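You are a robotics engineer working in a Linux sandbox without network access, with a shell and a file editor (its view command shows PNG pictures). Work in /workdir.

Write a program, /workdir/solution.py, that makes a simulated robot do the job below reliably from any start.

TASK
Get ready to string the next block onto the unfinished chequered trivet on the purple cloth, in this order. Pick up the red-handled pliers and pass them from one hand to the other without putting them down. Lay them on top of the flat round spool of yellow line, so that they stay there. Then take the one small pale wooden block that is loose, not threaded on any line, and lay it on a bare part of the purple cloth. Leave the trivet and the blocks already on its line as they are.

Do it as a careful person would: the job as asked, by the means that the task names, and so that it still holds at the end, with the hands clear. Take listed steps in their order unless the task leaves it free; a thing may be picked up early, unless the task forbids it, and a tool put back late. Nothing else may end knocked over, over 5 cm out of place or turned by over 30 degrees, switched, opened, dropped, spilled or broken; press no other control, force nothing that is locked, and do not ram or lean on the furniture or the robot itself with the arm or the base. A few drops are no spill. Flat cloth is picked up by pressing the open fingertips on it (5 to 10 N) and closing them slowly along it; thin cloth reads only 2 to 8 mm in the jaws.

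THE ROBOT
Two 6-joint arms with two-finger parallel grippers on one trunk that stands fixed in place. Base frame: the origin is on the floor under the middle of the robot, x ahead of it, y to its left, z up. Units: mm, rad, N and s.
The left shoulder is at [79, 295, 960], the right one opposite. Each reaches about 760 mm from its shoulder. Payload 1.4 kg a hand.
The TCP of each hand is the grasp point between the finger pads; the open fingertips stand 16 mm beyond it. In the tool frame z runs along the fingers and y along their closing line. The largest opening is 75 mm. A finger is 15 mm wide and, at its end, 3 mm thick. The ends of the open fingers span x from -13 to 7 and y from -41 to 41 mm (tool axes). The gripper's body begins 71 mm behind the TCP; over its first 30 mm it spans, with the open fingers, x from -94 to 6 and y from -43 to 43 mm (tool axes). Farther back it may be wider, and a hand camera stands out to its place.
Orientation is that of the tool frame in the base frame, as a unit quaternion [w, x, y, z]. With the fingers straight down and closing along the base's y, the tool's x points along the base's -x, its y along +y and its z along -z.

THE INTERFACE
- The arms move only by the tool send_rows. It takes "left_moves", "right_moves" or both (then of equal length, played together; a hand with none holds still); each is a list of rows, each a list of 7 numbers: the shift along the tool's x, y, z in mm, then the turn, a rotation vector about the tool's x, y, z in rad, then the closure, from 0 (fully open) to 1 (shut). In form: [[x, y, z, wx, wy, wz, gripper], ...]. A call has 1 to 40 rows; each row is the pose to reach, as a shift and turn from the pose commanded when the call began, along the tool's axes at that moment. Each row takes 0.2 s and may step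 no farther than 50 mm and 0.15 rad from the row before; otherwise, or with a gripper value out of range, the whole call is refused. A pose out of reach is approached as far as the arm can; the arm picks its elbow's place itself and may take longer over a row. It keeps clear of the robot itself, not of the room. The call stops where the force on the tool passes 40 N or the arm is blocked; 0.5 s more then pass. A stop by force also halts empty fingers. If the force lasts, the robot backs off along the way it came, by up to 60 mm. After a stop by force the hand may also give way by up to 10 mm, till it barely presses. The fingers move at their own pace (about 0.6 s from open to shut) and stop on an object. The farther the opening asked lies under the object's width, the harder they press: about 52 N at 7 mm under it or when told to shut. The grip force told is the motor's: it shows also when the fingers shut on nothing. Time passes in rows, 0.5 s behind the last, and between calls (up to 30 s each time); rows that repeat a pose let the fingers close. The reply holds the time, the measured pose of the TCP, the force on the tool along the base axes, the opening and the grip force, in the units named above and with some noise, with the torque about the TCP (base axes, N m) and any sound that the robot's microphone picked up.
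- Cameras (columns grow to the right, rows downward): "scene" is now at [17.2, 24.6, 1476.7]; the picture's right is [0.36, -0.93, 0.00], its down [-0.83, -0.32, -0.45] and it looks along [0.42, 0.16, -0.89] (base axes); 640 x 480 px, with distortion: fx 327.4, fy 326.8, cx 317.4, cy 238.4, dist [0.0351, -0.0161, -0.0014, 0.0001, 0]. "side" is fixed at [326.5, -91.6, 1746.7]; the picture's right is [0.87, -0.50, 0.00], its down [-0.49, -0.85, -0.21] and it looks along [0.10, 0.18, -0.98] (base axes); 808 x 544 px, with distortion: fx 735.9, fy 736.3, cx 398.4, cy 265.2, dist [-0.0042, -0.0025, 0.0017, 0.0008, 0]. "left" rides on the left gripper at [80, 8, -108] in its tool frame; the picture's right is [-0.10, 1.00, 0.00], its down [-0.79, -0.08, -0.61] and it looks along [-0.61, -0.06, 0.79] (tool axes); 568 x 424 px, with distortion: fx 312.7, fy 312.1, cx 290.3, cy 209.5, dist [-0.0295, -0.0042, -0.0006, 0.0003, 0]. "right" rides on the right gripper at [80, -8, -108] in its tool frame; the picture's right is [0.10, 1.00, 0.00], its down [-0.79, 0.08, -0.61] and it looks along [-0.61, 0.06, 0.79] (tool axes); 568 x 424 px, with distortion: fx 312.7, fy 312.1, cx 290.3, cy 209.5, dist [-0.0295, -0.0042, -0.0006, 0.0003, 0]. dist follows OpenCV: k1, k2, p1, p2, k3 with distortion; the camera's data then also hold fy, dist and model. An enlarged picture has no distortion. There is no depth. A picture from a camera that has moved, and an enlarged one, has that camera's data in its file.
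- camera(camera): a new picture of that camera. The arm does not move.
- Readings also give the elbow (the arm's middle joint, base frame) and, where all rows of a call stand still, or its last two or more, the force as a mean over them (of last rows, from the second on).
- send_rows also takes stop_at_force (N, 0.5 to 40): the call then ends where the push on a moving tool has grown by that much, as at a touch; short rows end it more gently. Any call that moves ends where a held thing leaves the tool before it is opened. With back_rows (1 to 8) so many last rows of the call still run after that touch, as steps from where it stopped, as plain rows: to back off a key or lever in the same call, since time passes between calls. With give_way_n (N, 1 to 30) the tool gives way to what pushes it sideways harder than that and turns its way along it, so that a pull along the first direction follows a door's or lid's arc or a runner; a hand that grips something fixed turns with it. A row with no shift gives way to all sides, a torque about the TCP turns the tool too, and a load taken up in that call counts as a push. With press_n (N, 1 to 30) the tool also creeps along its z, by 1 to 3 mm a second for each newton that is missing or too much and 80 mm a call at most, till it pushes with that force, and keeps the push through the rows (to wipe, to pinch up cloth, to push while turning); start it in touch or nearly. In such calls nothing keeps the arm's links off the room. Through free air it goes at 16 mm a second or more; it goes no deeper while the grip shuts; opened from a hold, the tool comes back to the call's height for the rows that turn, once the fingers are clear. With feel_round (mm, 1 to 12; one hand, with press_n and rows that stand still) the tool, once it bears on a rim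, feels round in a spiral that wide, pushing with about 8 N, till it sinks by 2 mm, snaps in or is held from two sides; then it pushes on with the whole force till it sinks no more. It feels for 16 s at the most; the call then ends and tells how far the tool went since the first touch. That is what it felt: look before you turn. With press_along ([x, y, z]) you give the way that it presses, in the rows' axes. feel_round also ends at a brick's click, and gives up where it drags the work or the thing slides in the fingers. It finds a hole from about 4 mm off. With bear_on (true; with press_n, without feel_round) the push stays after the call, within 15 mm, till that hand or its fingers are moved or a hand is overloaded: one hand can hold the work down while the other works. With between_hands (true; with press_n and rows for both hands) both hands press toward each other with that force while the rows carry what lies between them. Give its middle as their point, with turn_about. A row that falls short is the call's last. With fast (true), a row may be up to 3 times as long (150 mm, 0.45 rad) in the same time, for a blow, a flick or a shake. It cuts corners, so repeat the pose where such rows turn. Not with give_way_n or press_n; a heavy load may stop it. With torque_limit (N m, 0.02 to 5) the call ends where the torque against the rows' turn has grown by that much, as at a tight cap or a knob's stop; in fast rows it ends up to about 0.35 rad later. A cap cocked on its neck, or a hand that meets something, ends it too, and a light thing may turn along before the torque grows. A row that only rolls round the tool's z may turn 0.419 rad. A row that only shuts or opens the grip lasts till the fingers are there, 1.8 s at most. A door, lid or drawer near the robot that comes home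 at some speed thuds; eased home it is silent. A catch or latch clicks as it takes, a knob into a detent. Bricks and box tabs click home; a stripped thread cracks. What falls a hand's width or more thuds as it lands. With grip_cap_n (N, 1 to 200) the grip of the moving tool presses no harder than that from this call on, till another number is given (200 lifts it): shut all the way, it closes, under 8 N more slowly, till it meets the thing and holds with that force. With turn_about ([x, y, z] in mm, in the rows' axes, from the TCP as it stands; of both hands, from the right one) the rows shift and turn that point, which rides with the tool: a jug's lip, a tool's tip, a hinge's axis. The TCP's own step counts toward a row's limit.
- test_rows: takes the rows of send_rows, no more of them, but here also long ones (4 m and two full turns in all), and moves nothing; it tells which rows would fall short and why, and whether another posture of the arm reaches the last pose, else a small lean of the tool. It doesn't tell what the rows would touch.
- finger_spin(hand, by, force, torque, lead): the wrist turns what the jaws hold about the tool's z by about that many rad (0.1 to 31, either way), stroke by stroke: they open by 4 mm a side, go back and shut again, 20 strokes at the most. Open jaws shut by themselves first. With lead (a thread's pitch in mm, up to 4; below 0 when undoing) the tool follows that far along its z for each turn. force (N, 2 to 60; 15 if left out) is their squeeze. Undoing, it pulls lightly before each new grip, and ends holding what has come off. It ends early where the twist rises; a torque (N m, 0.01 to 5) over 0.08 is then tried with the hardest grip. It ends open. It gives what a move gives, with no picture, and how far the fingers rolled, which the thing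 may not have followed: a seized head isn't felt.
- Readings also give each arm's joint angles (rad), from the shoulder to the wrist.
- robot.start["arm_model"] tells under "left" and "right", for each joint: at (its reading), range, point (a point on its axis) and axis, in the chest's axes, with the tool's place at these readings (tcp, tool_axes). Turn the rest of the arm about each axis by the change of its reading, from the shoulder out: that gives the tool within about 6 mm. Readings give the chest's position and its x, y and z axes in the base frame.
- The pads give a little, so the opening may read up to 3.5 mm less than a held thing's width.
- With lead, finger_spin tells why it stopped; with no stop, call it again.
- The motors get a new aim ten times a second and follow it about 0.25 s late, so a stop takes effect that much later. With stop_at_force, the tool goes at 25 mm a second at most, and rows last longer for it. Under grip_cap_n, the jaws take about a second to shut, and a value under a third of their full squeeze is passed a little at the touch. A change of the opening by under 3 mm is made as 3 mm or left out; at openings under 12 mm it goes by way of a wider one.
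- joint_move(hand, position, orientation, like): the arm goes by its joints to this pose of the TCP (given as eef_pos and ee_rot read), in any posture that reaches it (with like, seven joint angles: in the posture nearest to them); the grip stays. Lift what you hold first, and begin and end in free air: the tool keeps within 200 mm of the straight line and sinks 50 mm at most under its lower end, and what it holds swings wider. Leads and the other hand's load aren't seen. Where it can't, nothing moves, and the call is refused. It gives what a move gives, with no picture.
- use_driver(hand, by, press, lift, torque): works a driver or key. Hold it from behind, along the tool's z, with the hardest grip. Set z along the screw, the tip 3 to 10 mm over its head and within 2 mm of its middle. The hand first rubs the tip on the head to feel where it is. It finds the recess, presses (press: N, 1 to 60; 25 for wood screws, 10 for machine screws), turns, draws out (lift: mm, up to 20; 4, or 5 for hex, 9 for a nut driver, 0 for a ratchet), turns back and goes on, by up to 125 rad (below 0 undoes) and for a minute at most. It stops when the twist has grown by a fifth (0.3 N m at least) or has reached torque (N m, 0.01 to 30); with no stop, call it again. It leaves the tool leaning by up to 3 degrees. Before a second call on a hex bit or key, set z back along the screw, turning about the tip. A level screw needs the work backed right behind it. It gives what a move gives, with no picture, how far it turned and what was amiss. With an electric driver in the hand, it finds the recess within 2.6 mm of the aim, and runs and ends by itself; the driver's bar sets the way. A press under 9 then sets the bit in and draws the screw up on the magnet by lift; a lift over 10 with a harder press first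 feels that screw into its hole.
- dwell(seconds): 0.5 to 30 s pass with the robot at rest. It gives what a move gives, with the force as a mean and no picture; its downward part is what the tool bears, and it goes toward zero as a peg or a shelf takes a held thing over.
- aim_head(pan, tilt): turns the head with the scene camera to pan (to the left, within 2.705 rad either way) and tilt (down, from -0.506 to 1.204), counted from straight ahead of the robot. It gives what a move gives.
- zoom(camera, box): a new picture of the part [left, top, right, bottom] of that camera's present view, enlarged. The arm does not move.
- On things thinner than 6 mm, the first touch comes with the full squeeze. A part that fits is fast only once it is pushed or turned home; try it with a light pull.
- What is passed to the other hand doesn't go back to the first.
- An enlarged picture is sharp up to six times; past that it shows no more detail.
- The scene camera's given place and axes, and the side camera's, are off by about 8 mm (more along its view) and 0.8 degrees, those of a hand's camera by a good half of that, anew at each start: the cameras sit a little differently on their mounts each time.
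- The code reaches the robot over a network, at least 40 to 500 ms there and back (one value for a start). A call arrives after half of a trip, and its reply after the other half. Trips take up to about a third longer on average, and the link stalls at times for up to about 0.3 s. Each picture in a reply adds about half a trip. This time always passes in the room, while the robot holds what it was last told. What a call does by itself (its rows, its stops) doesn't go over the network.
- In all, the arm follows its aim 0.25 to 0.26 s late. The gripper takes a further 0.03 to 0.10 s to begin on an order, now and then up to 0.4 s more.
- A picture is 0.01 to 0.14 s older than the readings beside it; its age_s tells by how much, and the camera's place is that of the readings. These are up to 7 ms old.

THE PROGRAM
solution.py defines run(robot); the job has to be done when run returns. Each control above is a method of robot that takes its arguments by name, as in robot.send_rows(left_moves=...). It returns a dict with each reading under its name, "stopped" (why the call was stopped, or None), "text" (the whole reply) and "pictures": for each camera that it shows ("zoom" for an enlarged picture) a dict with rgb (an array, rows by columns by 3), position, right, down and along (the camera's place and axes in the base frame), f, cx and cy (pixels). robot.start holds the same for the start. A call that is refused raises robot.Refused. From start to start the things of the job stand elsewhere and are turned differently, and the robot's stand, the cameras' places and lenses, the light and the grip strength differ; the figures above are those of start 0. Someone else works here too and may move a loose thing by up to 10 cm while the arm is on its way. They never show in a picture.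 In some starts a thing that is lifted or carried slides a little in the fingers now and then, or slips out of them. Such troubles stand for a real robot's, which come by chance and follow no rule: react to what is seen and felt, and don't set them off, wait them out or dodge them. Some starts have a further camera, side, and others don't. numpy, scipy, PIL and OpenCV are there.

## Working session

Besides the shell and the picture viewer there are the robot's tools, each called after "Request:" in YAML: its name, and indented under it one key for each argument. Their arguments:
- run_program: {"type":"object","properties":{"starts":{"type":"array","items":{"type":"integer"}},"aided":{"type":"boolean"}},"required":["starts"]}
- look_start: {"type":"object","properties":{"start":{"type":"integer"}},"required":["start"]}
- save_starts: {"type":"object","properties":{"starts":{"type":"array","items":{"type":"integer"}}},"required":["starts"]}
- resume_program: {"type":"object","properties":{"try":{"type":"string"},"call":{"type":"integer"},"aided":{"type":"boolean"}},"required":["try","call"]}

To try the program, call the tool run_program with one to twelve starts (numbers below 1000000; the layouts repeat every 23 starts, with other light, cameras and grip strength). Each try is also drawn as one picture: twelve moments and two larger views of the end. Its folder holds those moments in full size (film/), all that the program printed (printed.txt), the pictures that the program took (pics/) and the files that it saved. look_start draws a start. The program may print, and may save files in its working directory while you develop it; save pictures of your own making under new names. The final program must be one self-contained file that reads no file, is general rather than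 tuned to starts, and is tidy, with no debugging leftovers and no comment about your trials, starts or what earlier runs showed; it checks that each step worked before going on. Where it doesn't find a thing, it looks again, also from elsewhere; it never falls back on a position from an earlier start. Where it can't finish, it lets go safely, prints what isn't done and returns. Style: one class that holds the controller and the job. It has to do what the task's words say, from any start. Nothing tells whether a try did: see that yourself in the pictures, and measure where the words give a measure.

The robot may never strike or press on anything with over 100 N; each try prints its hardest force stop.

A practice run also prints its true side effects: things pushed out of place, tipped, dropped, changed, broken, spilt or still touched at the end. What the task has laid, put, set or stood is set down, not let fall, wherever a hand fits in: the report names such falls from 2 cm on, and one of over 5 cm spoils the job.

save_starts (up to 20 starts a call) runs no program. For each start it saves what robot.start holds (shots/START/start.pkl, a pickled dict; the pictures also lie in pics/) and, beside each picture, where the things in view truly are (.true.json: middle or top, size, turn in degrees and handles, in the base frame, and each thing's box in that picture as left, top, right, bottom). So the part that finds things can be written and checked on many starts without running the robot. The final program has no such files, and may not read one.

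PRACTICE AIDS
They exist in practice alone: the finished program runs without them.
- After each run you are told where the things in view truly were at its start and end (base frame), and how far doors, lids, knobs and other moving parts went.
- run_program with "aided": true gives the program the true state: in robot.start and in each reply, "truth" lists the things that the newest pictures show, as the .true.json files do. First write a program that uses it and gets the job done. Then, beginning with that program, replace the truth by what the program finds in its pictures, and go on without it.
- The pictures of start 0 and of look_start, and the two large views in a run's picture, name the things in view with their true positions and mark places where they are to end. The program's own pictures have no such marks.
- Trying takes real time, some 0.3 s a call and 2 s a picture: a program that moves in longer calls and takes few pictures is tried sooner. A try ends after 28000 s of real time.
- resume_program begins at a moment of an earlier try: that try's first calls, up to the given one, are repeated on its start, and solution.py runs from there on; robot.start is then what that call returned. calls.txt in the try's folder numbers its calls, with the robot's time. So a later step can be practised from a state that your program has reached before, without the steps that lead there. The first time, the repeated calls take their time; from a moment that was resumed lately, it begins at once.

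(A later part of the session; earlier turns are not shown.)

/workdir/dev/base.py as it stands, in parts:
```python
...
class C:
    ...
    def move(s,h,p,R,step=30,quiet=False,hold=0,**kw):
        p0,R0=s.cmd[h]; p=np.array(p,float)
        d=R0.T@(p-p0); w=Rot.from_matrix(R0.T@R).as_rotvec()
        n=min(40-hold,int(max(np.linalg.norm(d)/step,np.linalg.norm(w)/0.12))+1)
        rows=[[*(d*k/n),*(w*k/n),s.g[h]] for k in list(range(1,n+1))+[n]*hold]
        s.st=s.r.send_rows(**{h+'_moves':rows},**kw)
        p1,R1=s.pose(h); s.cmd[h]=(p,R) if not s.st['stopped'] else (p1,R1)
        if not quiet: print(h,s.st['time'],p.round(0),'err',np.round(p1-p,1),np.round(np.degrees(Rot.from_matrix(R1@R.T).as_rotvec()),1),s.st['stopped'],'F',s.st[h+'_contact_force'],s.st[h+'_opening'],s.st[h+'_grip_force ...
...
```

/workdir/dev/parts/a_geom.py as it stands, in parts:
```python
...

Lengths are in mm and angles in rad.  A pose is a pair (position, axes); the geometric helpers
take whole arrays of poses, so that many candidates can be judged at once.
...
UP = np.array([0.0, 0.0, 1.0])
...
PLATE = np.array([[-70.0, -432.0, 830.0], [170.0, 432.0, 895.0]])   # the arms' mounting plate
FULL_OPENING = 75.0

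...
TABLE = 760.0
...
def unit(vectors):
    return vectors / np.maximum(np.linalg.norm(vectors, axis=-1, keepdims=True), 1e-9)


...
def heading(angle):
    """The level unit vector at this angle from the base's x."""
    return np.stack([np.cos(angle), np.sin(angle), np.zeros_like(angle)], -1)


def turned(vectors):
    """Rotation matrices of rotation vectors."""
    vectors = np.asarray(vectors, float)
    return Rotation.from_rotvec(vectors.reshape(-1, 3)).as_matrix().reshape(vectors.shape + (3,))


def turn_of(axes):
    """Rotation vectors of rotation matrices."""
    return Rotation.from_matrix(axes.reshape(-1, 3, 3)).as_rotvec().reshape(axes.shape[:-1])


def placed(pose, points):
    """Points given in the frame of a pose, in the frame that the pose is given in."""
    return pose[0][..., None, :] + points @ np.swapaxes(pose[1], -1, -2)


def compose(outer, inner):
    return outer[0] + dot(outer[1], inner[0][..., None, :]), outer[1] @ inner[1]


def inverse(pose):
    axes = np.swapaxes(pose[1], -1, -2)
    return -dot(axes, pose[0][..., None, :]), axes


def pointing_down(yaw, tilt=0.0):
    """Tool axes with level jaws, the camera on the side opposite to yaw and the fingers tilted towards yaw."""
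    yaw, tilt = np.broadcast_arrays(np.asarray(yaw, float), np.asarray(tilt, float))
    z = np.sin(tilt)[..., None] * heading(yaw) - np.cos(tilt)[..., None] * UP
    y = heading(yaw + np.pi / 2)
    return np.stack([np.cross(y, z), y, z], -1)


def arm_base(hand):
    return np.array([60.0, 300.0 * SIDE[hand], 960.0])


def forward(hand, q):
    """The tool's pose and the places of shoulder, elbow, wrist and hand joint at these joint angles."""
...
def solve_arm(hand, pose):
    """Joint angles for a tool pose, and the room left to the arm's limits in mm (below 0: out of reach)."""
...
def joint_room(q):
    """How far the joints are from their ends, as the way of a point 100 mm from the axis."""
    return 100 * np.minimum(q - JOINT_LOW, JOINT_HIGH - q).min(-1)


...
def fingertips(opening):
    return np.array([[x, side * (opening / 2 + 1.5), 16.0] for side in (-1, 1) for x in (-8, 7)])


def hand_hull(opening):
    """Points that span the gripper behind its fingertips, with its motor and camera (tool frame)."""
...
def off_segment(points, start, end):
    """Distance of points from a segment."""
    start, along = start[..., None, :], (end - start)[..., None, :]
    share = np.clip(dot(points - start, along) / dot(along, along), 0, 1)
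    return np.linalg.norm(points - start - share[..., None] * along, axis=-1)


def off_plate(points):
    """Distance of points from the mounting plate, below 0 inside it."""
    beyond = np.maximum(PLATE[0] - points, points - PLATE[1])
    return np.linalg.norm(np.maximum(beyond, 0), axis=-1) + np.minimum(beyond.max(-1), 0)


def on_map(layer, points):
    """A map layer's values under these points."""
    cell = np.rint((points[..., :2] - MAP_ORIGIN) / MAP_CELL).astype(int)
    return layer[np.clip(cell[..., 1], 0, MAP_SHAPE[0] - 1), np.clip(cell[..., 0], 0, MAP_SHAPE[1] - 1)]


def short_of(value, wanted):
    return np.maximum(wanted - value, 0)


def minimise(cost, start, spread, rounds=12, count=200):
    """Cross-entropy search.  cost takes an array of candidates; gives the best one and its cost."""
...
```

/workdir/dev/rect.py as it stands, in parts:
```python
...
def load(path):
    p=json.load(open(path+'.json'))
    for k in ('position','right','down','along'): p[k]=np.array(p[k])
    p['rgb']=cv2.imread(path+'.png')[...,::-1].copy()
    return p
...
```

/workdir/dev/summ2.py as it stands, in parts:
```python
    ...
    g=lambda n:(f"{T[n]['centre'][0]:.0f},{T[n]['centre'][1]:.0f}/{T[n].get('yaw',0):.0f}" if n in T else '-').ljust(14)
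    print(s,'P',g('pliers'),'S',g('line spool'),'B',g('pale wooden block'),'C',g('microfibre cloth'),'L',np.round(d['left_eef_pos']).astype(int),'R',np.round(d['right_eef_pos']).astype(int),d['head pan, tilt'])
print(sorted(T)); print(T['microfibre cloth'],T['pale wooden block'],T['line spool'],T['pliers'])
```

```bash
cd /workdir/dev/parts; cat > b_cam.py <<'E'


# ---------------------------------------------------------------------------------------------- pictures

def project(picture, points):
    """Pixel places of points; those behind the camera come out far outside the picture."""
    position, axes = picture["pose"]
    local = (points - position) @ axes
    depth = np.maximum(local[..., 2], 1e-3)
    x, y = local[..., 0] / depth, local[..., 1] / depth
    k1, k2, p1, p2, k3 = picture.get("dist", np.zeros(5))
    r2 = np.minimum(x * x + y * y, 2.0)
    radial = 1 + r2 * (k1 + r2 * (k2 + r2 * k3))
    x, y = (x * radial + 2 * p1 * x * y + p2 * (r2 + 2 * x * x), y * radial + p1 * (r2 + 2 * y * y) + 2 * p2 * x * y)
    pixels = np.stack([picture["cx"] + picture["f"] * x, picture["cy"] + picture.get("fy", picture["f"]) * y], -1)
    return np.clip(pixels, -2e4, 2e4).astype(np.float32)


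def sample(picture, layer, points):
    """Values of a layer of the picture where it shows a 2-D array of points; 0 outside the picture."""
    pixels = project(picture, points)
    return cv2.remap(layer.astype(np.float32, copy=False), pixels[..., 0], pixels[..., 1], cv2.INTER_LINEAR)


def level_grid(corner, cell, shape, height):
    rows, columns = np.indices(shape)
    return np.stack([corner[0] + cell * columns, corner[1] + cell * rows, np.full(shape, height)], -1)


def blur(layer, sigma):
    return cv2.GaussianBlur(layer.astype(np.float32), (0, 0), sigma)


def grown(mask, radius):
    """A mask grown (or, below 0, shrunk) by so many cells."""
    disc = cv2.getStructuringElement(cv2.MORPH_ELLIPSE, (2 * abs(radius) + 1,) * 2)
    return (cv2.dilate if radius > 0 else cv2.erode)(mask.astype(np.uint8), disc) > 0


def reddish(rgb):
    """Where a picture has the red-brown of the table mat."""
    r, g, b = np.moveaxis(cv2.blur(rgb.astype(np.float32), (9, 9)), -1, 0)
    return (r > 1.3 * g) & (r > 1.3 * b) & (b < 1.2 * g + 3) & (r > 18)


def offset_pose(pose, offset):
    """A pose turned about its own position by offset[:3] and raised by offset[3]."""
    return pose[0] + offset[3] * UP, turned(offset[:3]) @ pose[1]


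def weave_offset(picture, reading, mat_yaw, guess):
    """How the hand truly stands against its reading: the offset under which the mat's weave looks regular.

    The picture's pose is that in the tool frame.  The view is laid onto the table; the phase of the weave's
    two waves must then be the same everywhere, and its drift gives the error in turn and height.
    """
    cell, size, stride = 1.5, 300, 8
    waves = 2 * np.pi * heading(mat_yaw + np.array([0, np.pi / 2])) / WEAVE[:, None]
    mat = grown(reddish(picture["rgb"]), -2)
    brightness = np.log(picture["rgb"].sum(2) + 20.0)
    prior = np.diag(1 / np.array([0.035, 0.035, 0.035, 6.0]) ** 2)
    offset = guess.copy()
    for spacings in ((1,), (1, 3), (2, 6), (2, 6)):
        tool = offset_pose(reading, offset)
        view = dict(picture, pose=compose(tool, picture["pose"]))
        eye, along = view["pose"][0], view["pose"][1][:, 2]
        height = max(eye[2] - TABLE, 1.0)
        centre = eye[:2] + along[:2] * min(0.7 * height / max(-along[2], 1e-3), 150)
        grid = level_grid(centre - cell * size / 2, cell, (size, size), TABLE)
        depth = (grid - eye) @ along
        seen = ((sample(view, mat, grid) > 0.5) & (depth > 5) & (depth ** 2 < 4 * height * view["f"])).astype(float)
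        texture = sample(view, brightness, grid)
        texture = (texture - blur(texture * seen, 5) / (blur(seen, 5) + 1e-4)) * seen
        texture = np.clip(texture / np.sqrt(blur(texture ** 2, 8) / (blur(seen, 8) + 1e-3) + 1e-5), -3, 3)
        covered = blur(seen, 7)[::stride, ::stride] > 0.6
        rays, levers = grid[::stride, ::stride] - eye, grid[::stride, ::stride] - tool[0]
        moves = [np.cross(axis, levers) for axis in np.eye(3)] + [np.broadcast_to(UP, rays.shape)]
        slides = np.stack([move - rays * move[..., 2:] / rays[..., 2:] for move in moves], -1)
        slopes, drifts = [], []
        for wave in waves:
            phase = grid @ wave
            local = (blur(texture * np.cos(phase), 7) - 1j * blur(texture * np.sin(phase), 7))[::stride, ::stride]
            local, slope = local * covered, wave @ slides
            for n in spacings:
                for a, b in ((np.s_[n:], np.s_[:-n]), (np.s_[:, n:], np.s_[:, :-n])):
                    drift = local[a] * local[b].conj()
                    clear = np.abs(drift) > 0.003
                    slopes.append((slope[a] - slope[b])[clear])
                    drifts.append(drift[clear])
        slopes, drifts = np.concatenate(slopes), np.concatenate(drifts)
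        if len(drifts) < 50:
            return guess
        strength, drifts = np.abs(drifts) / np.abs(drifts).mean(), np.angle(drifts)
        weights, scatter = strength, 0.5
        for _ in range(6):
            weighted = slopes.T * weights / (4 * scatter) ** 2
            step = np.linalg.solve(weighted @ slopes + prior, weighted @ drifts + prior @ (guess - offset))
            misses = drifts - slopes @ step
            scatter = max(0.05, 1.5 * np.median(np.abs(misses)))
            weights = strength / (1 + (misses / (1.5 * scatter)) ** 2)
        offset += step
    return offset
E
cat > d_motion.py <<'E'


class Job:
    """Drives the robot through the job."""

    def __init__(self, robot):
        self.robot = robot
        self.state = robot.start
        self.command = {hand: self.reading(hand) for hand in SIDE}   # the pose that each arm was last told
        self.trim = {hand: np.zeros(6) for hand in SIDE}             # shift and turn that commands need on top
        self.offset = {hand: np.zeros(4) for hand in SIDE}           # true turn and height against the reading
        self.mount = {}                                              # measured shift of each hand camera
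        self.asked = {hand: FULL_OPENING for hand in SIDE}           # the opening last asked for
        self.load = {hand: None for hand in SIDE}                    # (points in the tool frame, weight) if holding
        self.relief = np.full(MAP_SHAPE, TABLE + 40)                 # top of whatever stands on the table
        self.mat_yaw = 0.0

    # ------------------------------------------------------------------------------------------ the arms

    def reading(self, hand):
        w, x, y, z = self.state[hand + "_ee_rot"]
        return np.array(self.state[hand + "_eef_pos"], float), Rotation.from_quat([x, y, z, w]).as_matrix()

    def joints(self, hand):
        return np.delete(np.array(self.state[hand + "_joint angles"], float), 2)

    def opening(self, hand):
        return self.state[hand + "_opening"]

    def pose(self, hand):
        """Where the hand is believed to be."""
        return offset_pose(self.reading(hand), self.offset[hand])

    def solve(self, hand, pose):
        """Joint readings at which the hand truly has this pose, and the room left to the arm's limits."""
        return solve_arm(hand, offset_pose(pose, -self.offset[hand]))

    def clearance(self, hand, q, opening, with_load=True):
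        """The least gap from the hand and its load to the table's things and the robot's own body.

        Fingertips may stand on the bare table; they count only where something else is under them.
        """
        pose, (shoulder, elbow, wrist, knuckle) = forward(hand, q)
        pose = offset_pose(pose, self.offset[hand])
        hull = hand_hull(opening)
        if with_load and self.load[hand]:
            hull = np.vstack([hull, self.load[hand][0]])
        points, tips = placed(pose, hull), placed(pose, fingertips(opening))
        housings = np.stack([wrist, knuckle], -2)
        under_tips = on_map(self.relief, tips)
        gaps = [points[..., 2] - on_map(self.relief, points), off_plate(points), off_plate(tips),
                np.where(under_tips > TABLE + 4, tips[..., 2] - under_tips, np.inf),
                housings[..., 2] - on_map(self.relief, housings) - 50, off_plate(housings) - 50,
                off_segment(points, arm_base(hand) - 70 * UP, arm_base(hand)) - 60,
                off_segment(points, shoulder, elbow) - 45,
                off_segment(points[..., hull[:, 0] > 40, :], elbow, wrist) - 40]
        return np.concatenate(gaps, -1).min(-1)

    def gap_to_other_arm(self, hand, q):
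        pose, (_, elbow, wrist, knuckle) = forward(hand, q)
        points = np.concatenate([placed(pose, hand_hull(self.opening(hand))[::3]),
                                 np.stack([wrist, knuckle, (elbow + wrist) / 2], -2)], -2)
        if self.load[hand]:
            points = np.concatenate([points, placed(pose, self.load[hand][0])], -2)
        other = OTHER[hand]
        pose, chain = forward(other, self.joints(other))
        palm, camera_root, camera = placed(pose, np.array([[-35, 0, -45.0], [0, 0, -115], [95, 0, -115]]))
        links = [(a, b, 65) for a, b in zip(chain, chain[1:] + (palm,))] + [(camera_root, camera, 25)]
        if self.load[other]:
            held = placed(pose, self.load[other][0])
            links.append((held[0], held[-1], 25))
        return np.min([off_segment(points, a, b).min(-1) - radius for a, b, radius in links], 0)

    def send(self, hand, poses, **options):
        """Plays commanded poses as rows.  False if the call was stopped or fell short."""
        shifts, axes = compose(inverse(self.command[hand]), poses)
        rows = [np.zeros(6)]
        for goal in np.hstack([shifts, turn_of(axes)]):
            step = goal - rows[-1]
            parts = int(max(np.linalg.norm(step[:3]) / 48, np.linalg.norm(step[3:]) / 0.145)) + 1
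            rows += list(np.linspace(rows[-1], goal, parts + 1)[1:])
        closure = 1 - self.asked[hand] / FULL_OPENING
        rows = [[*map(float, row), closure] for row in rows[1:41]]
        self.state = self.robot.send_rows(**{hand + "_moves": rows}, **options)
        if self.state["stopped"] or "as far as the arm can" in self.state["text"]:
            self.command[hand] = self.reading(hand)
            return False
        self.command[hand] = compose(self.command[hand], (np.array(rows[-1][:3]), turned(rows[-1][3:6])))
        return True

    def follow(self, hand, path, pace, learn=True):
        """Follows a path of joint readings at about pace mm a row, easing in and out.

        Each joint is led by its friction's play and by the load's sag; what error is left trims later commands.
        """
        (positions, axes), _ = forward(hand, path)
        efforts = np.max([np.linalg.norm(np.diff(positions, axis=0), axis=1) / pace,
                          np.linalg.norm(turn_of(np.swapaxes(axes[:-1], 1, 2) @ axes[1:]), axis=1) / 0.08,
                          np.abs(np.diff(path, axis=0)).max(1) / 0.08], 0)
        done = np.concatenate([[0], np.cumsum(efforts + 1e-6)])
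        legs = np.linspace(0, done[-1], int(done[-1] / 23) + 2)
        weight = self.load[hand][1] if self.load[hand] else 0.0
        last, lead = path[0], np.zeros(6)
        for begin, end in zip(legs, legs[1:]):
            share = np.linspace(0, 1, int(1.5 * (end - begin)) + 3)[1:]
            at = begin + (end - begin) * share ** 2 * (3 - 2 * share)
            aims = np.stack([np.interp(at, done, joint) for joint in path.T], 1)
            for aim in aims:
                moves = np.abs(aim - last) > 2e-3
                lead, last = np.where(moves, np.sign(aim - last), lead), np.where(moves, aim, last)
                aim += lead * JOINT_PLAY - sag(hand, aim, weight)
            (aim_positions, aim_axes), _ = forward(hand, aims)
            if not self.send(hand, (aim_positions + self.trim[hand][:3], turned(self.trim[hand][3:]) @ aim_axes)):
                return False
        if learn:
            position, reached = self.reading(hand)
            error = np.concatenate([positions[-1] - position, turn_of(axes[-1] @ reached.T)])
            limit = np.repeat([12, 0.05], 3)
            self.trim[hand] = np.clip(self.trim[hand] + 0.5 * error, -limit, limit)
        return True

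    def straight(self, hand, goal):
        """The joint path along a straight line to a pose, and the least room on it."""
        position, axes = self.pose(hand)
        share = np.linspace(0, 1, 16)[:, None]
        path, room = self.solve(hand, (position + share * (goal[0] - position),
                                       turned(share * turn_of(goal[1] @ axes.T)) @ axes))
        return path, room[1:].min()

    def line(self, hand, goal, pace=12, learn=True):
        path, room = self.straight(hand, goal)
        return room > -3 and self.follow(hand, path, pace, learn)

    def travel(self, hand, goal):
        """Goes to a pose along a curve in joint space that keeps clear of everything."""
        start, end = self.joints(hand), self.solve(hand, goal)[0]
        share = np.linspace(0, 1, 31)[:, None]
        bows = np.hstack([3 * share * (1 - share) ** 2, 3 * share ** 2 * (1 - share)])

        def paths(bends):
            return start + share * (end - start) + bows @ bends.reshape(-1, 2, 6)

        def gaps(q):
            return np.minimum(self.clearance(hand, q, self.opening(hand)), self.gap_to_other_arm(hand, q))

        def cost(bends):
            q = paths(bends)
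            way = np.linalg.norm(np.diff(forward(hand, q)[0][0], axis=1), axis=2).sum(1)
            gap = gaps(q)
            return (way / 100 + np.linalg.norm(np.diff(q, axis=1), axis=2).sum(1)
                    + (short_of(gap, 40) ** 2).mean(1) / 30 + short_of(gap.min(1), least + 4)
                    + short_of(joint_room(q), 6).mean(1) * 3 + short_of(joint_room(q), 0).max(1) * 5)

        least = min(gaps(np.stack([start, end])).min(), 25) - 8
        for spread in (0.25, 0.7):
            path = paths(minimise(cost, np.zeros(12), spread, rounds=10, count=80)[0])[0]
            if gaps(path).min() >= least:
                return self.follow(hand, path, 18 if self.load[hand] else 30)
        return False

    def grip(self, hand, opening, force=200):
        """Sets the opening and waits for the fingers."""
        self.asked[hand] = float(np.clip(opening, 0, FULL_OPENING))
        position, axes = self.command[hand]
        self.send(hand, (position[None], axes[None]), grip_cap_n=force)

    # ------------------------------------------------------------------------------------------ the cameras

    def picture(self, camera, box=None):
        reply = self.robot.camera(camera=camera) if box is None else self.robot.zoom(camera=camera, box=box)
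        picture = dict(reply["pictures"][camera if box is None else "zoom"])
        axes = np.stack([picture["right"], picture["down"], picture["along"]], 1)
        picture["pose"] = np.array(picture["position"], float), turned(turn_of(axes))
        return picture

    def hand_picture(self, hand):
        """A picture of a hand's camera, with the camera's pose in the tool frame."""
        picture = self.picture(hand)
        position, axes = compose(inverse(self.reading(hand)), picture["pose"])
        return dict(picture, pose=(position + self.mount.get(hand, 0), axes))

    def look(self, hand):
        """A hand picture of the table, placed in the base frame after levelling the hand by the mat's weave."""
        picture = self.hand_picture(hand)
        self.offset[hand] = weave_offset(picture, self.reading(hand), self.mat_yaw, self.offset[hand])
        return dict(picture, pose=compose(self.pose(hand), picture["pose"]))
E
cd /workdir; cat > dev/t2.py <<'E'
for f in 'a_geom b_cam'.split(): exec(open(f'/workdir/dev/parts/{f}.py').read())
import sys,pickle,time; sys.path.insert(0,'dev'); import weave
L=pickle.load(open('runs/004_start1/log.pkl','rb'))
for l in L[::3]:
    h=l['cam']; p=dict(l['pic']); st=l['st']; w,x,y,z=st[h+'_ee_rot']; rd=(np.array(st[h+'_eef_pos']),Rotation.from_quat([x,y,z,w]).as_matrix())
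    f=weave.fit(p,rd[0],np.radians(45))
    p['pose']=compose(inverse(rd),(np.array(p['position']),np.stack([p['right'],p['down'],p['along']],1)))
    t=time.time(); o=weave_offset(p,rd,np.radians(45),np.zeros(4))
    print(h[0],l['tag'].replace(' ','').ljust(24),np.degrees(o[:3]).round(1),o[3].round(1),'old',(np.degrees(f['turn']).round(1),f['dz'].round(1)) if f else None,round(time.time()-t,2))
E
python dev/t2.py; python - <<'E'
import pickle
L=pickle.load(open('/workdir/runs/007_start0/log.pkl','rb'))
print({k:v for k,v in L[5]['pic'].items() if k!='rgb'})
E
```

```text
l ([400,420,900],0,0)      [-0.5 -1.5 -0.6] 6.2 old (array([-0.5, -1.5, -0.6]), np.float64(6.3)) 0.24
l ([450,420,900],0,0)      [-0.4 -1.6 -0.3] 5.6 old (array([-0.4, -1.6, -0.3]), np.float64(5.6)) 0.2
l ([400,420,900],0,0)      [-0.6 -1.3 -0.4] 5.7 old (array([-0.6, -1.3, -0.4]), np.float64(5.7)) 0.2
l ([400,420,900],-60,0)    [-1.  -0.8 -0.2] 8.1 old (array([-0.9, -0.8, -0.2]), np.float64(8.2)) 0.19
l ([400,420,900],0,0)      [-0.7 -1.5 -0.3] 6.4 old (array([-0.7, -1.5, -0.3]), np.float64(6.5)) 0.2
l ([300,450,860],40,0)     [-0.3 -1.6 -0.7] 5.4 old (array([-0.3, -1.6, -0.7]), np.float64(5.5)) 0.22
l ([690,330,850],0,45)     [ 0.1 -0.6 -0.3] 5.1 old (array([ 0.1, -0.6, -0.3]), np.float64(5.2)) 0.2
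l z800                     [-0.6 -1.3 -0.6] 7.4 old (array([-0.6, -1.3, -0.6]), np.float64(7.5)) 0.19
l z782                     [-0.6 -1.3 -0.6] 7.1 old (array([-0.6, -1.3, -0.6]), np.float64(7.2)) 0.22
l z773                     [-0.5 -1.2 -0.5] 7.0 old (array([-0.6, -1.3, -0.5]), np.float64(7.1)) 0.19
l z764                     [-0.5 -1.3 -0.5] 7.3 old (array([-0.6, -1.3, -0.5]), np.float64(7.5)) 0.22
r ([450,0,900],100,0)      [ 0.5  1.9 -1.4] -0.7 old (array([ 0.6,  2.1, -1.3]), np.float64(-0.8)) 0.19
r ([600,80,860],35,42)     [ 0.3  2.4 -1.3] -0.8 old (array([ 0.3,  2.4, -1.3]), np.float64(-0.8)) 0.18
{'position': array([237.8, 440. , 938.8]), 'right': array([ 0.9481,  0.318 , -0.0056]), 'down': array([ 0.2548, -0.749 ,  0.6115]), 'along': array([ 0.1903, -0.5812, -0.7912]), 'f': 312.7, 'cx': 290.3, 'cy': 209.5, 'fy': 312.1, 'dist': array([-0.0295, -0.0042, -0.0006,  0.0003,  0.    ]), 'model': 'radial', 'age_s': 0.032}
```

```bash
cd /workdir/dev/parts; cat > e_plan.py <<'E'

    # ------------------------------------------------------------------------------------------ choosing grasps

    def approach_cost(self, hand, poses, opening, wanted_gap):
        """Cost of working at these poses and of coming down to them; inf where that can't be done."""
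        cost = 0
        for distance in (0, 30, HOVER):
            q, room = self.solve(hand, backed_off(poses, distance))
            gap = self.clearance(hand, q, opening)
            cost = cost + np.where((room < 2) | (gap < 4), np.inf, (short_of(room, 15) / 10) ** 2
                                   + (short_of(gap, wanted_gap) / 7) ** 2)
        return cost

    def pliers_grasp(self, hand, pliers, spots):
        """The best grasp of lying pliers at one of these spots along them: (cost, pose, opening)."""
        best = np.inf, None, None
        for spot, extra in spots:
            flip, tilt, lean, skew = (a.ravel() for a in np.meshgrid(
                [0, np.pi], np.radians(np.arange(-30, 46, 5)), [0, -0.12, 0.12, -0.22, 0.22], [0, -0.25, 0.25]))
            yaw = yaw_of(pliers) + flip + skew
            opening = 55.0 if spot > 30 else FULL_OPENING
            poses = standing(placed(pliers, np.array([[spot, 0, 0]]))[0],
                             turned(lean[:, None] * heading(yaw)) @ pointing_down(yaw, tilt), opening, TABLE)
            body_over_middle = spot * np.cos(flip) < 0
            cost = (self.approach_cost(hand, poses, opening, 25) + extra + ((tilt + 0.15) / 0.5) ** 2
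                    + (lean / 0.08) ** 2 + (skew / 0.15) ** 2 + np.where(body_over_middle & (tilt < -0.3), np.inf, 0))
            i = np.argmin(cost)
            if cost[i] < best[0]:
                best = cost[i], (poses[0][i], poses[1][i]), opening
        return best
E
cat >> a_geom.py <<'E'


def yaw_of(pose):
    return np.arctan2(pose[1][..., 1, 0], pose[1][..., 0, 0])


def lying(x, y, yaw, height):
    """Level poses."""
    return np.stack(np.broadcast_arrays(x, y, height), -1).astype(float), turned(np.asarray(yaw)[..., None] * UP)


def standing(spot, axes, opening, height):
    """Tool poses with the pads over a spot and the lowest fingertip at a height."""
    position = spot - axes @ PADS
    position[..., 2] = height - (axes[..., 2, :] @ fingertips(opening).T).min(-1)
    return position, axes


def backed_off(pose, distance):
    """A tool pose drawn back, half upward and half along the fingers."""
    return pose[0] + distance * unit(UP - pose[1][..., 2]), pose[1]
E
sed -i 's/^FULL_OPENING = 75.0/FULL_OPENING = 75.0\nPADS = np.array([-1.0, 0.0, 9.0])                           # where the pads meet a low thing (tool frame)\nHOVER = 70.0                                                # how far off a hand stops to look before it comes down/' a_geom.py
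cd /workdir; cat > dev/build.sh <<'E'
#!/bin/bash
cat /workdir/dev/parts/[a-z]_*.py > /workdir/dev/job.py
E
chmod +x dev/build.sh; dev/build.sh; cat > dev/t3.py <<'E'
import sys,pickle,time; sys.path.insert(0,'dev')
from job import *
class R: start=pickle.load(open('shots/0/start.pkl','rb'))
j=Job(R); j.relief[:]=TABLE
P=[(269,356,-23),(231,412,50),(277,325,122),(271,418,121),(292,302,-151),(228,334,-47),(369,412,160),(228,317,-46),(322,297,-93),(261,399,-40),(271,441,-113),(249,446,-75),(262,303,-165),(168,451,-97),(593,298,-18),(227,465,40),(285,385,-177),(206,435,-22)]
def show(x,y,a):
    pl=lying(x,y,np.radians(a),768); c,p,o=j.pliers_grasp('left',pl,((50,0),(-45,2),(-62,5)))
    if p is None: return 'NONE'
    t=compose(inverse(pl),p); 
    return f"{c:.0f}/u{t[0][0]:.0f}/t{np.degrees(np.arcsin(-p[1][2,0])):.0f}/l{np.degrees(np.arcsin(p[1][2,1])):.0f}"
t=time.time()
for p in P: print(p,show(*p))
print(time.time()-t)
for x,y in ((170,450),(200,400),(200,300),(230,300),(230,380),(170,380),(180,300)):
    print(x,y,*[show(x,y,a).ljust(17) for a in range(-180,180,45)])
E
python dev/t3.py
```

```text
(269, 356, -23) 0/u50/t-5/l0
(231, 412, 50) 0/u51/t-10/l0
(277, 325, 122) 0/u49/t-10/l0
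(271, 418, 121) 0/u50/t-5/l0
(292, 302, -151) 1/u49/t-15/l0
(228, 334, -47) 0/u51/t-10/l0
(369, 412, 160) 0/u50/t-5/l0
(228, 317, -46) 0/u51/t-10/l0
(322, 297, -93) 0/u50/t-5/l0
(261, 399, -40) 0/u50/t-5/l0
(271, 441, -113) 0/u50/t-5/l0
(249, 446, -75) 0/u50/t-5/l0
(262, 303, -165) 2/u-45/t-5/l0
(168, 451, -97) 3/u-47/t-20/l0
(593, 298, -18) 1/u45/t25/l0
(227, 465, 40) 0/u50/t-5/l0
(285, 385, -177) 2/u-45/t-5/l0
(206, 435, -22) 0/u51/t-15/l0
3.4118664264678955
170 450 4/u-48/t-25/l0    3/u-47/t-20/l0    3/u-47/t-20/l0    6/u-49/t-30/l0    2/u53/t-25/l0     1/u52/t-20/l0     1/u52/t-20/l0     2/u53/t-25/l0    
200 400 2/u-46/t-15/l0    4/u-47/t-20/l0    6/u-49/t-30/l0    1/u52/t-20/l0     0/u51/t-15/l0     1/u52/t-20/l0     4/u54/t-30/l0     4/u-47/t-20/l0   
200 300 2/u-46/t-15/l0    4/u-47/t-20/l0    NONE              1/u52/t-20/l0     0/u51/t-15/l0     1/u52/t-20/l0     NONE              4/u-47/t-20/l0   
230 300 2/u-46/t-10/l0    2/u-46/t-10/l0    8/u46/t25/l-7     0/u51/t-10/l0     0/u51/t-10/l0     0/u51/t-10/l0     8/u46/t25/l7      2/u-46/t-10/l0   
230 380 2/u-46/t-10/l0    2/u-46/t-10/l0    7/u-64/t-20/l0    0/u51/t-10/l0     0/u51/t-10/l0     0/u51/t-10/l0     3/u53/t-25/l0     2/u-46/t-10/l0   
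170 380 4/u-48/t-25/l0    8/u-49/t-30/l0    11/u-66/t-30/l0   6/u54/t-30/l0     2/u53/t-25/l0     4/u54/t-30/l0     11/u54/t-30/l0    11/u-66/t-30/l0  
180 300 4/u-48/t-25/l0    7/u-65/t-25/l0    NONE              4/u54/t-30/l0     1/u52/t-20/l0     4/u54/t-30/l0     NONE              7/u-65/t-25/l0   
```

```bash
cd /workdir; cat > dev/harness.py <<'E'
import sys,pickle,time; sys.path.insert(0,'/workdir/dev')
import job
from job import *
np.set_printoptions(suppress=True,linewidth=200,precision=2)
class Dev(Job):
    def __init__(s,robot):
        s.f=open('dbg.txt','w'); s.log=[]; s.T={t['name']:t for t in robot.start.get('truth') or []}; s.tag=''
        super().__init__(robot)
    def pr(s,*a): print('%6.1f'%s.state['time'],*a,file=s.f,flush=True)
    def send(s,hand,poses,**o):
        ok=super().send(hand,poses,**o)
        odd=[l for l in s.state['text'].split('\n') if not l.startswith(('left_','right_','time','chest','head','left joints','right joints'))]
        if odd or not ok: s.pr('   ODD',ok,s.state['stopped'],odd)
        return ok
    def follow(s,hand,path,pace,learn=True):
        ok=super().follow(hand,path,pace,learn); (p,R),_=forward(hand,path[-1]); p1,R1=s.reading(hand)
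        s.pr('  move',hand[0],p.round(),'err',(p1-p).round(1),np.degrees(turn_of(R1@R.T)).round(1),'trim',s.trim[hand][:3].round(1),'op',s.opening(hand),'' if learn else 'nolearn'); return ok
    def travel(s,hand,goal):
        ok=super().travel(hand,goal)
        if not ok: s.pr('TRAVEL FAILED',hand,goal[0])
        return ok
    def grip(s,hand,*a,**k):
        r=super().grip(hand,*a,**k); s.pr('  grip',hand[0],a,s.opening(hand),s.state[hand+'_grip_force'],s.state[hand+'_eef_pos']); return r
    def picture(s,camera,box=None):
        reply=s.robot.camera(camera=camera) if box is None else s.robot.zoom(camera=camera,box=box)
        class R:
            camera=zoom=staticmethod(lambda **k:reply)
        rb,s.robot=s.robot,R
        try: p=super().picture(camera,box)
        finally: s.robot=rb
        for t in reply.get('truth') or []: s.T[t['name']]=t
        s.log.append(dict(cam=camera,tag=s.tag,pic=p,time=s.state['time'],truth={t['name']:t for t in reply.get('truth') or []},T=dict(s.T),
            reading={h:s.reading(h) for h in SIDE},joints={h:s.joints(h) for h in SIDE},opening={h:s.opening(h) for h in SIDE},offset={h:s.offset[h].copy() for h in SIDE},mat_yaw=s.mat_yaw))
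        return p
    def look(s,hand):
        p=super().look(hand); o=s.offset[hand]; s.log[-1]['offset'][hand]=o.copy(); s.pr('  look',hand[0],len(s.log)-1,s.tag,np.degrees(o[:3]).round(1),o[3].round(1)); return p
    def save(s):
        for l in s.log:
            l['pic']=dict(l['pic']); l['pic']['rgb']=cv2.imencode('.png',l['pic']['rgb'])[1]
        pickle.dump(s.log,open('log.pkl','wb'))
def load(path):
    L=pickle.load(open(path+'/log.pkl','rb'))
    for l in L: l['pic']['rgb']=cv2.imdecode(l['pic']['rgb'],1)
    return L
def true_pliers(t):
    yaw=np.radians(t['yaw']); v=heading(yaw+np.pi/2); c=np.array(t['centre'],float)
    return lying(*(c-v*8*np.sign((np.array(t['handles'][0])-c)@v))[:2],yaw,c[2])
def true_block(t): return lying(t['centre'][0],t['centre'][1],np.radians(t['yaw']),t['centre'][2])
E
cat > solution.py <<'E'
import sys; sys.path.insert(0,'/workdir/dev')
from harness import *
def run(robot):
    j=Dev(robot)
    try: go(j)
    finally: j.save()
def park(j,h): j.travel(h,(arm_base(h)+(np.array([70,230,0]) if h=='left' else np.array([230,-60,0])),pointing_down(1.27 if h=='left' else -.25,0.1)))
def go(j):
    park(j,'left'); park(j,'right')
    j.state=j.robot.aim_head(pan=0.25,tilt=1.0)
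    j.tag='survey'; p=j.picture('scene')
    for c in ((330,400),(620,300),(400,0),(680,-80)):
        u=project(p,np.array([*c,760.])); j.picture('scene',[int(u[0]-110),int(u[1]-82),int(u[0]+110),int(u[1]+83)])
    j.picture('side'); T=j.T
    j.mat_yaw=0. if T['microfibre cloth']['centre'][1]<100 else np.pi/4
    G=level_grid(MAP_ORIGIN,MAP_CELL,MAP_SHAPE,TABLE); j.relief[:]=TABLE
    cl=np.array(T['microfibre cloth']['corners'])[:,:2]; m=np.zeros(MAP_SHAPE,np.uint8); cv2.fillConvexPoly(m,((cl-MAP_ORIGIN)/MAP_CELL).astype(int),1); j.relief[grown(m,8)]=772
    S=np.array(T['line spool']['centre'],float); j.relief[np.linalg.norm((G-S)[...,:2],axis=2)<75]=783
    C=np.array(T['microfibre cloth']['centre'],float); a=j.mat_yaw-np.pi/4
    for d,r in (((215,-347),105),((320,-185),100)): j.relief[np.linalg.norm((G-C-turned(a*UP)@[*d,0])[...,:2],axis=2)<r]=805
    j.tag='search'; j.travel('left',(np.array([250,440,900.]),pointing_down(.5,-.45))); j.look('left')
    for k in range(2):
        pl=true_pliers(T['pliers']); c,g,o=j.pliers_grasp('left',pl,((50,0),(-45,2),(-62,5))); j.pr('pliers',T['pliers'],c)
        j.tag='pliers hover'; j.travel('left',backed_off(g,70)); j.look('left'); j.grip('left',o)
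        j.tag='pliers low'; j.line('left',backed_off(g,28)); j.look('left'); j.line('left',backed_off(g,70)); j.grip('left',75)
        if np.linalg.norm(true_pliers(T['pliers'])[0]-pl[0])<5: break
    def hover(h,X,tag,ds,z=TABLE):
        yaw,tilt=(a.ravel() for a in np.meshgrid(np.radians(np.arange(-180,180,15)),np.radians(np.arange(-10,56,5))))
        P=standing(X,pointing_down(yaw,tilt),75,z); P=backed_off(P,ds[-1]); c=j.approach_cost(h,P,75,20)+tilt**2*4+(yaw-np.arctan2(*(X-arm_base(h))[1::-1]))**2
        i=np.argmin(c); j.pr(tag,h,X,c[i],np.degrees([yaw[i],tilt[i]]))
        if c[i]==np.inf: return
        P=(P[0][i],P[1][i]); j.tag=tag
        if not j.travel(h,backed_off(P,ds[0]-ds[-1])): return
        j.look(h)
        for d in ds[1:]: j.line(h,backed_off(P,d-ds[-1])); j.look(h)
        j.line(h,backed_off(P,ds[0]-ds[-1]))
    t=T['outer strung block']['centre']; hover('left',np.array(t,float)+turned(a*UP)@[55,-18,0],'cloth',(80,35))
    B=np.array(T['pale wooden block']['centre'],float)
    if B[1]>0: hover('left',B,'block',(80,35)); park(j,'left')
    else: park(j,'left'); hover('right',B,'block',(80,35))
    hover('right',S,'spool',(80,35),782)
    for n in ('pliers','pale wooden block','line spool'): j.pr(n,T[n]['centre'])
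E
python -c "
import sys; sys.path.insert(0,'dev'); import solution"
```

```text
(no output)
```

Request:
run_program:
  starts: [7,14,15]
  aided: true

```text
start 7: the program ran to its end; ended at 78 s after 35 calls; force stops 0; side effects: none; picture: runs/008_start7/film.png
truly, at the start (base frame, mm): pliers middle [228.0, 317.0, 768.0], turned -46.0 degrees; line spool middle [557.0, -103.0, 771.0], turned 35.0 degrees; pale wooden block middle [709.0, -11.0, 764.0], turned 85.0 degrees; microfibre cloth middle [562.0, 216.0, 761.0], its own corners [[527.0, 336.0, 762.0], [452.0, 153.0, 762.0], [598.0, 93.0, 762.0], [672.0, 282.0, 762.0]], 100% lying open; spool line middle [500.0, -124.0, 763.0]; block pair middle [497.0, 191.0, 767.0], turned to -0.1 degrees (shut 0.0, open 16.0); working line middle [495.0, 116.0, 762.0]; block pair middle [505.0, 216.0, 767.0], turned to -0.1 degrees (shut 0.0, open 16.0); outer strung block middle [517.0, 160.0, 766.0], turned -3.0 degrees; block pair middle [512.0, 241.0, 767.0], turned to -1.5 degrees (shut 0.0, open 16.0); inner strung block middle [523.0, 186.0, 766.0], turned -17.0 degrees; block pair middle [530.0, 208.0, 766.0], turned to -0.1 degrees (shut 0.0, open 16.0); block pair middle [520.0, 265.0, 767.0], turned to 0.0 degrees (shut 0.0, open 16.0); block pair middle [537.0, 233.0, 766.0], turned to -0.8 degrees (shut 0.0, open 16.0); block pair middle [547.0, 176.0, 766.0], turned to -0.1 degrees (shut 0.0, open 16.0); block pair middle [527.0, 290.0, 767.0], turned to 0.1 degrees (shut 0.0, open 16.0)
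truly, at the end (base frame, mm): pliers middle [228.0, 317.0, 768.0], turned -46.0 degrees; line spool middle [557.0, -103.0, 771.0], turned 35.0 degrees; pale wooden block middle [709.0, -11.0, 764.0], turned 85.0 degrees; microfibre cloth middle [562.0, 216.0, 761.0], its own corners [[527.0, 336.0, 762.0], [452.0, 153.0, 762.0], [598.0, 93.0, 762.0], [672.0, 282.0, 762.0]], 100% lying open; spool line middle [500.0, -124.0, 763.0]; threading needle middle [518.0, 34.0, 761.0], turned -35.0 degrees; dark wooden block middle [729.0, -118.0, 768.0], turned -16.0 degrees; dark wooden block middle [751.0, -111.0, 768.0], turned -48.0 degrees; dark wooden block middle [758.0, -106.0, 776.0], turned 24.0 degrees; dark wooden block middle [758.0, -131.0, 776.0], turned 49.0 degrees; dark wooden block middle [755.0, -140.0, 768.0], turned -55.0 degrees; dark wooden block middle [761.0, -99.0, 768.0], turned -51.0 degrees; working line middle [495.0, 116.0, 762.0]; green dish middle [767.0, -131.0, 772.0], turned -135.0 degrees; dark wooden block middle [769.0, -133.0, 768.0], turned -51.0 degrees; dark wooden block middle [779.0, -133.0, 776.0], turned 31.0 degrees
truly, parts that move: block pair turns from 0 (shut) to 16 (open) degrees: -0.1 at the start, -0.1 to -0.1 on the way, -0.1 at the end; block pair turns from 0 (shut) to 16 (open) degrees: -0.1 at the start, -0.1 to -0.1 on the way, -0.1 at the end; block pair turns from 0 (shut) to 16 (open) degrees: -1.5 at the start, -1.5 to -1.5 on the way, -1.5 at the end; block pair turns from 0 (shut) to 16 (open) degrees: -0.1 at the start, -0.1 to -0.1 on the way, -0.1 at the end; block pair turns from 0 (shut) to 16 (open) degrees: 0 at the start, 0 to 0 on the way, 0 at the end; block pair turns from 0 (shut) to 16 (open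) degrees: -0.8 at the start, -0.8 to -0.8 on the way, -0.8 at the end; block pair turns from 0 (shut) to 16 (open) degrees: -0.1 at the start, -0.1 to -0.1 on the way, -0.1 at the end; block pair turns from 0 (shut) to 16 (open) degrees: 0.1 at the start, 0.1 to 0.1 on the way, 0.1 at the end

start 14: the program ran to its end; ended at 89 s after 35 calls; force stops 0; side effects: none; picture: runs/008_start14/film.png
truly, at the start (base frame, mm): pliers middle [168.0, 451.0, 768.0], turned -97.0 degrees; line spool middle [407.0, -93.0, 771.0], turned -126.0 degrees; pale wooden block middle [551.0, 161.0, 764.0], turned -34.0 degrees; microfibre cloth middle [421.0, 216.0, 761.0], its own corners [[386.0, 336.0, 762.0], [310.0, 153.0, 762.0], [456.0, 93.0, 762.0], [530.0, 282.0, 762.0]], 100% lying open; threading needle middle [377.0, 34.0, 761.0], turned -35.0 degrees; spool line middle [453.0, -53.0, 764.0]; working line middle [353.0, 116.0, 762.0]; outer strung block middle [375.0, 160.0, 766.0], turned -3.0 degrees; block pair middle [405.0, 176.0, 766.0], turned to -0.1 degrees (shut 0.0, open 16.0); block pair middle [430.0, 169.0, 766.0], turned to -0.1 degrees (shut 0.0, open 16.0); line tail middle [476.0, 141.0, 764.0]; inner strung block middle [381.0, 186.0, 766.0], turned -17.0 degrees; block pair middle [356.0, 191.0, 767.0], turned to -0.1 degrees (shut 0.0, open 16.0); block pair middle [455.0, 161.0, 767.0], turned to -0.1 degrees (shut 0.0, open 16.0); dark wooden block middle [587.0, -118.0, 768.0], turned -16.0 degrees; block pair middle [413.0, 201.0, 766.0], turned to -0.1 degrees (shut 0.0, open 16.0)
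truly, at the end (base frame, mm): pliers middle [168.0, 451.0, 768.0], turned -97.0 degrees; line spool middle [407.0, -93.0, 771.0], turned -126.0 degrees; pale wooden block middle [551.0, 161.0, 764.0], turned -34.0 degrees; microfibre cloth middle [421.0, 216.0, 761.0], its own corners [[386.0, 336.0, 762.0], [310.0, 153.0, 762.0], [456.0, 93.0, 762.0], [530.0, 282.0, 762.0]], 100% lying open; spool line middle [453.0, -53.0, 764.0]; threading needle middle [377.0, 34.0, 761.0], turned -35.0 degrees; dark wooden block middle [587.0, -118.0, 768.0], turned -16.0 degrees; dark wooden block middle [610.0, -111.0, 768.0], turned -48.0 degrees; dark wooden block middle [616.0, -106.0, 776.0], turned 24.0 degrees; dark wooden block middle [616.0, -131.0, 776.0], turned 49.0 degrees; dark wooden block middle [614.0, -140.0, 768.0], turned -55.0 degrees; dark wooden block middle [620.0, -99.0, 768.0], turned -51.0 degrees; working line middle [353.0, 116.0, 762.0]; green dish middle [626.0, -131.0, 772.0], turned -135.0 degrees; dark wooden block middle [627.0, -133.0, 768.0], turned -51.0 degrees; dark wooden block middle [638.0, -133.0, 776.0], turned 31.0 degrees
truly, parts that move: block pair turns from 0 (shut) to 16 (open) degrees: -0.1 at the start, -0.1 to -0.1 on the way, -0.1 at the end; block pair turns from 0 (shut) to 16 (open) degrees: -0.1 at the start, -0.1 to -0.1 on the way, -0.1 at the end; block pair turns from 0 (shut) to 16 (open) degrees: -0.1 at the start, -0.1 to -0.1 on the way, -0.1 at the end; block pair turns from 0 (shut) to 16 (open) degrees: -0.1 at the start, -0.1 to -0.1 on the way, -0.1 at the end; block pair turns from 0 (shut) to 16 (open) degrees: -0.1 at the start, -0.1 to -0.1 on the way, -0.1 at the end; block pair turns from 0 (shut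) to 16 (open) degrees: 0.1 at the start, 0.1 to 0.1 on the way, 0.1 at the end; block pair turns from 0 (shut) to 16 (open) degrees: 0 at the start, 0 to 0 on the way, 0 at the end; block pair turns from 0 (shut) to 16 (open) degrees: 0.1 at the start, 0.1 to 0.1 on the way, 0.1 at the end

start 15: the program crashed; ended at 55 s after 25 calls; force stops 0; side effects: pliers was dragged, not carried; picture: runs/008_start15/film.png
truly, at the start (base frame, mm): pliers middle [593.0, 298.0, 768.0], turned -18.0 degrees; line spool middle [498.0, -179.0, 771.0], turned 96.0 degrees; pale wooden block middle [618.0, -202.0, 764.0], turned 94.0 degrees; microfibre cloth middle [550.0, 55.0, 761.0], its own corners [[610.0, 165.0, 762.0], [427.0, 89.0, 762.0], [489.0, -57.0, 762.0], [674.0, 24.0, 762.0]], 100% lying open; dark wooden block middle [432.0, -299.0, 768.0], turned -61.0 degrees; dark wooden block middle [460.0, -311.0, 776.0], turned -21.0 degrees; dark wooden block middle [443.0, -328.0, 776.0], turned 4.0 degrees; dark wooden block middle [453.0, -309.0, 768.0], turned -93.0 degrees; spool line middle [489.0, -239.0, 764.0]; dark wooden block middle [435.0, -334.0, 768.0], turned -100.0 degrees; threading needle middle [390.0, -42.0, 761.0], turned -80.0 degrees; green dish middle [450.0, -335.0, 772.0], turned 180.0 degrees; dark wooden block middle [450.0, -338.0, 768.0], turned -96.0 degrees; dark wooden block middle [456.0, -345.0, 776.0], turned -14.0 degrees; dark wooden block middle [439.0, -363.0, 776.0], turned -30.0 degrees; dark wooden block middle [465.0, -337.0, 768.0], turned -99.0 degrees
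truly, at the end (base frame, mm): pliers middle [622.0, 241.0, 768.0], turned 39.0 degrees; line spool middle [498.0, -179.0, 771.0], turned 96.0 degrees; pale wooden block middle [618.0, -202.0, 764.0], turned 94.0 degrees; microfibre cloth middle [550.0, 55.0, 761.0], its own corners [[610.0, 165.0, 762.0], [427.0, 89.0, 762.0], [489.0, -57.0, 762.0], [674.0, 24.0, 762.0]], 100% lying open; block pair middle [578.0, 132.0, 767.0], turned to 0.1 degrees (shut 0.0, open 16.0); block pair middle [590.0, 109.0, 766.0], turned to 0.1 degrees (shut 0.0, open 16.0); block pair middle [555.0, 120.0, 767.0], turned to 0.0 degrees (shut 0.0, open 16.0); block pair middle [602.0, 86.0, 766.0], turned to 0.1 degrees (shut 0.0, open 16.0); block pair middle [567.0, 97.0, 766.0], turned to 0.0 degrees (shut 0.0, open 16.0); block pair middle [532.0, 108.0, 767.0], turned to -1.5 degrees (shut 0.0, open 16.0); block pair middle [580.0, 74.0, 766.0], turned to 0.0 degrees (shut 0.0, open 16.0); rubber stamp middle [315.0, -450.0, 797.0], turned 180.0 degrees; block pair middle [614.0, 64.0, 766.0], turned to 0.1 degrees (shut 0.0, open 16.0); block pair middle [545.0, 85.0, 766.0], turned to -0.8 degrees (shut 0.0, open 16.0); block pair middle [510.0, 95.0, 767.0], turned to -0.1 degrees (shut 0.0, open 16.0); block pair middle [592.0, 51.0, 766.0], turned to 0.0 degrees (shut 0.0, open 16.0)
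truly, parts that move: block pair turns from 0 (shut) to 16 (open) degrees: 0.1 at the start, 0.1 to 0.1 on the way, 0.1 at the end; block pair turns from 0 (shut) to 16 (open) degrees: 0 at the start, 0 to 0 on the way, 0 at the end; block pair turns from 0 (shut) to 16 (open) degrees: 0.1 at the start, 0.1 to 0.1 on the way, 0.1 at the end; block pair turns from 0 (shut) to 16 (open) degrees: 0 at the start, 0 to 0 on the way, 0 at the end; block pair turns from 0 (shut) to 16 (open) degrees: -1.5 at the start, -1.5 to -1.5 on the way, -1.5 at the end; block pair turns from 0 (shut) to 16 (open) degrees: 0.1 at the start, 0.1 to 0.1 on the way, 0.1 at the end; block pair turns from 0 (shut) to 16 (open) degrees: -0.8 at the start, -0.8 to -0.8 on the way, -0.8 at the end; block pair turns from 0 (shut) to 16 (open) degrees: 0 at the start, 0 to 0 on the way, 0 at the end
Traceback (most recent call last):
  File "solution.py", line 5, in run
    try: go(j)
         ~~^^^
  File "solution.py", line 37, in go
    t=T['outer strung block']['centre']; hover('left',np.array(t,float)+turned(a*UP)@[55,-18,0],'cloth',(80,35))
      ~^^^^^^^^^^^^^^^^^^^^^^
KeyError: 'outer strung block'
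```

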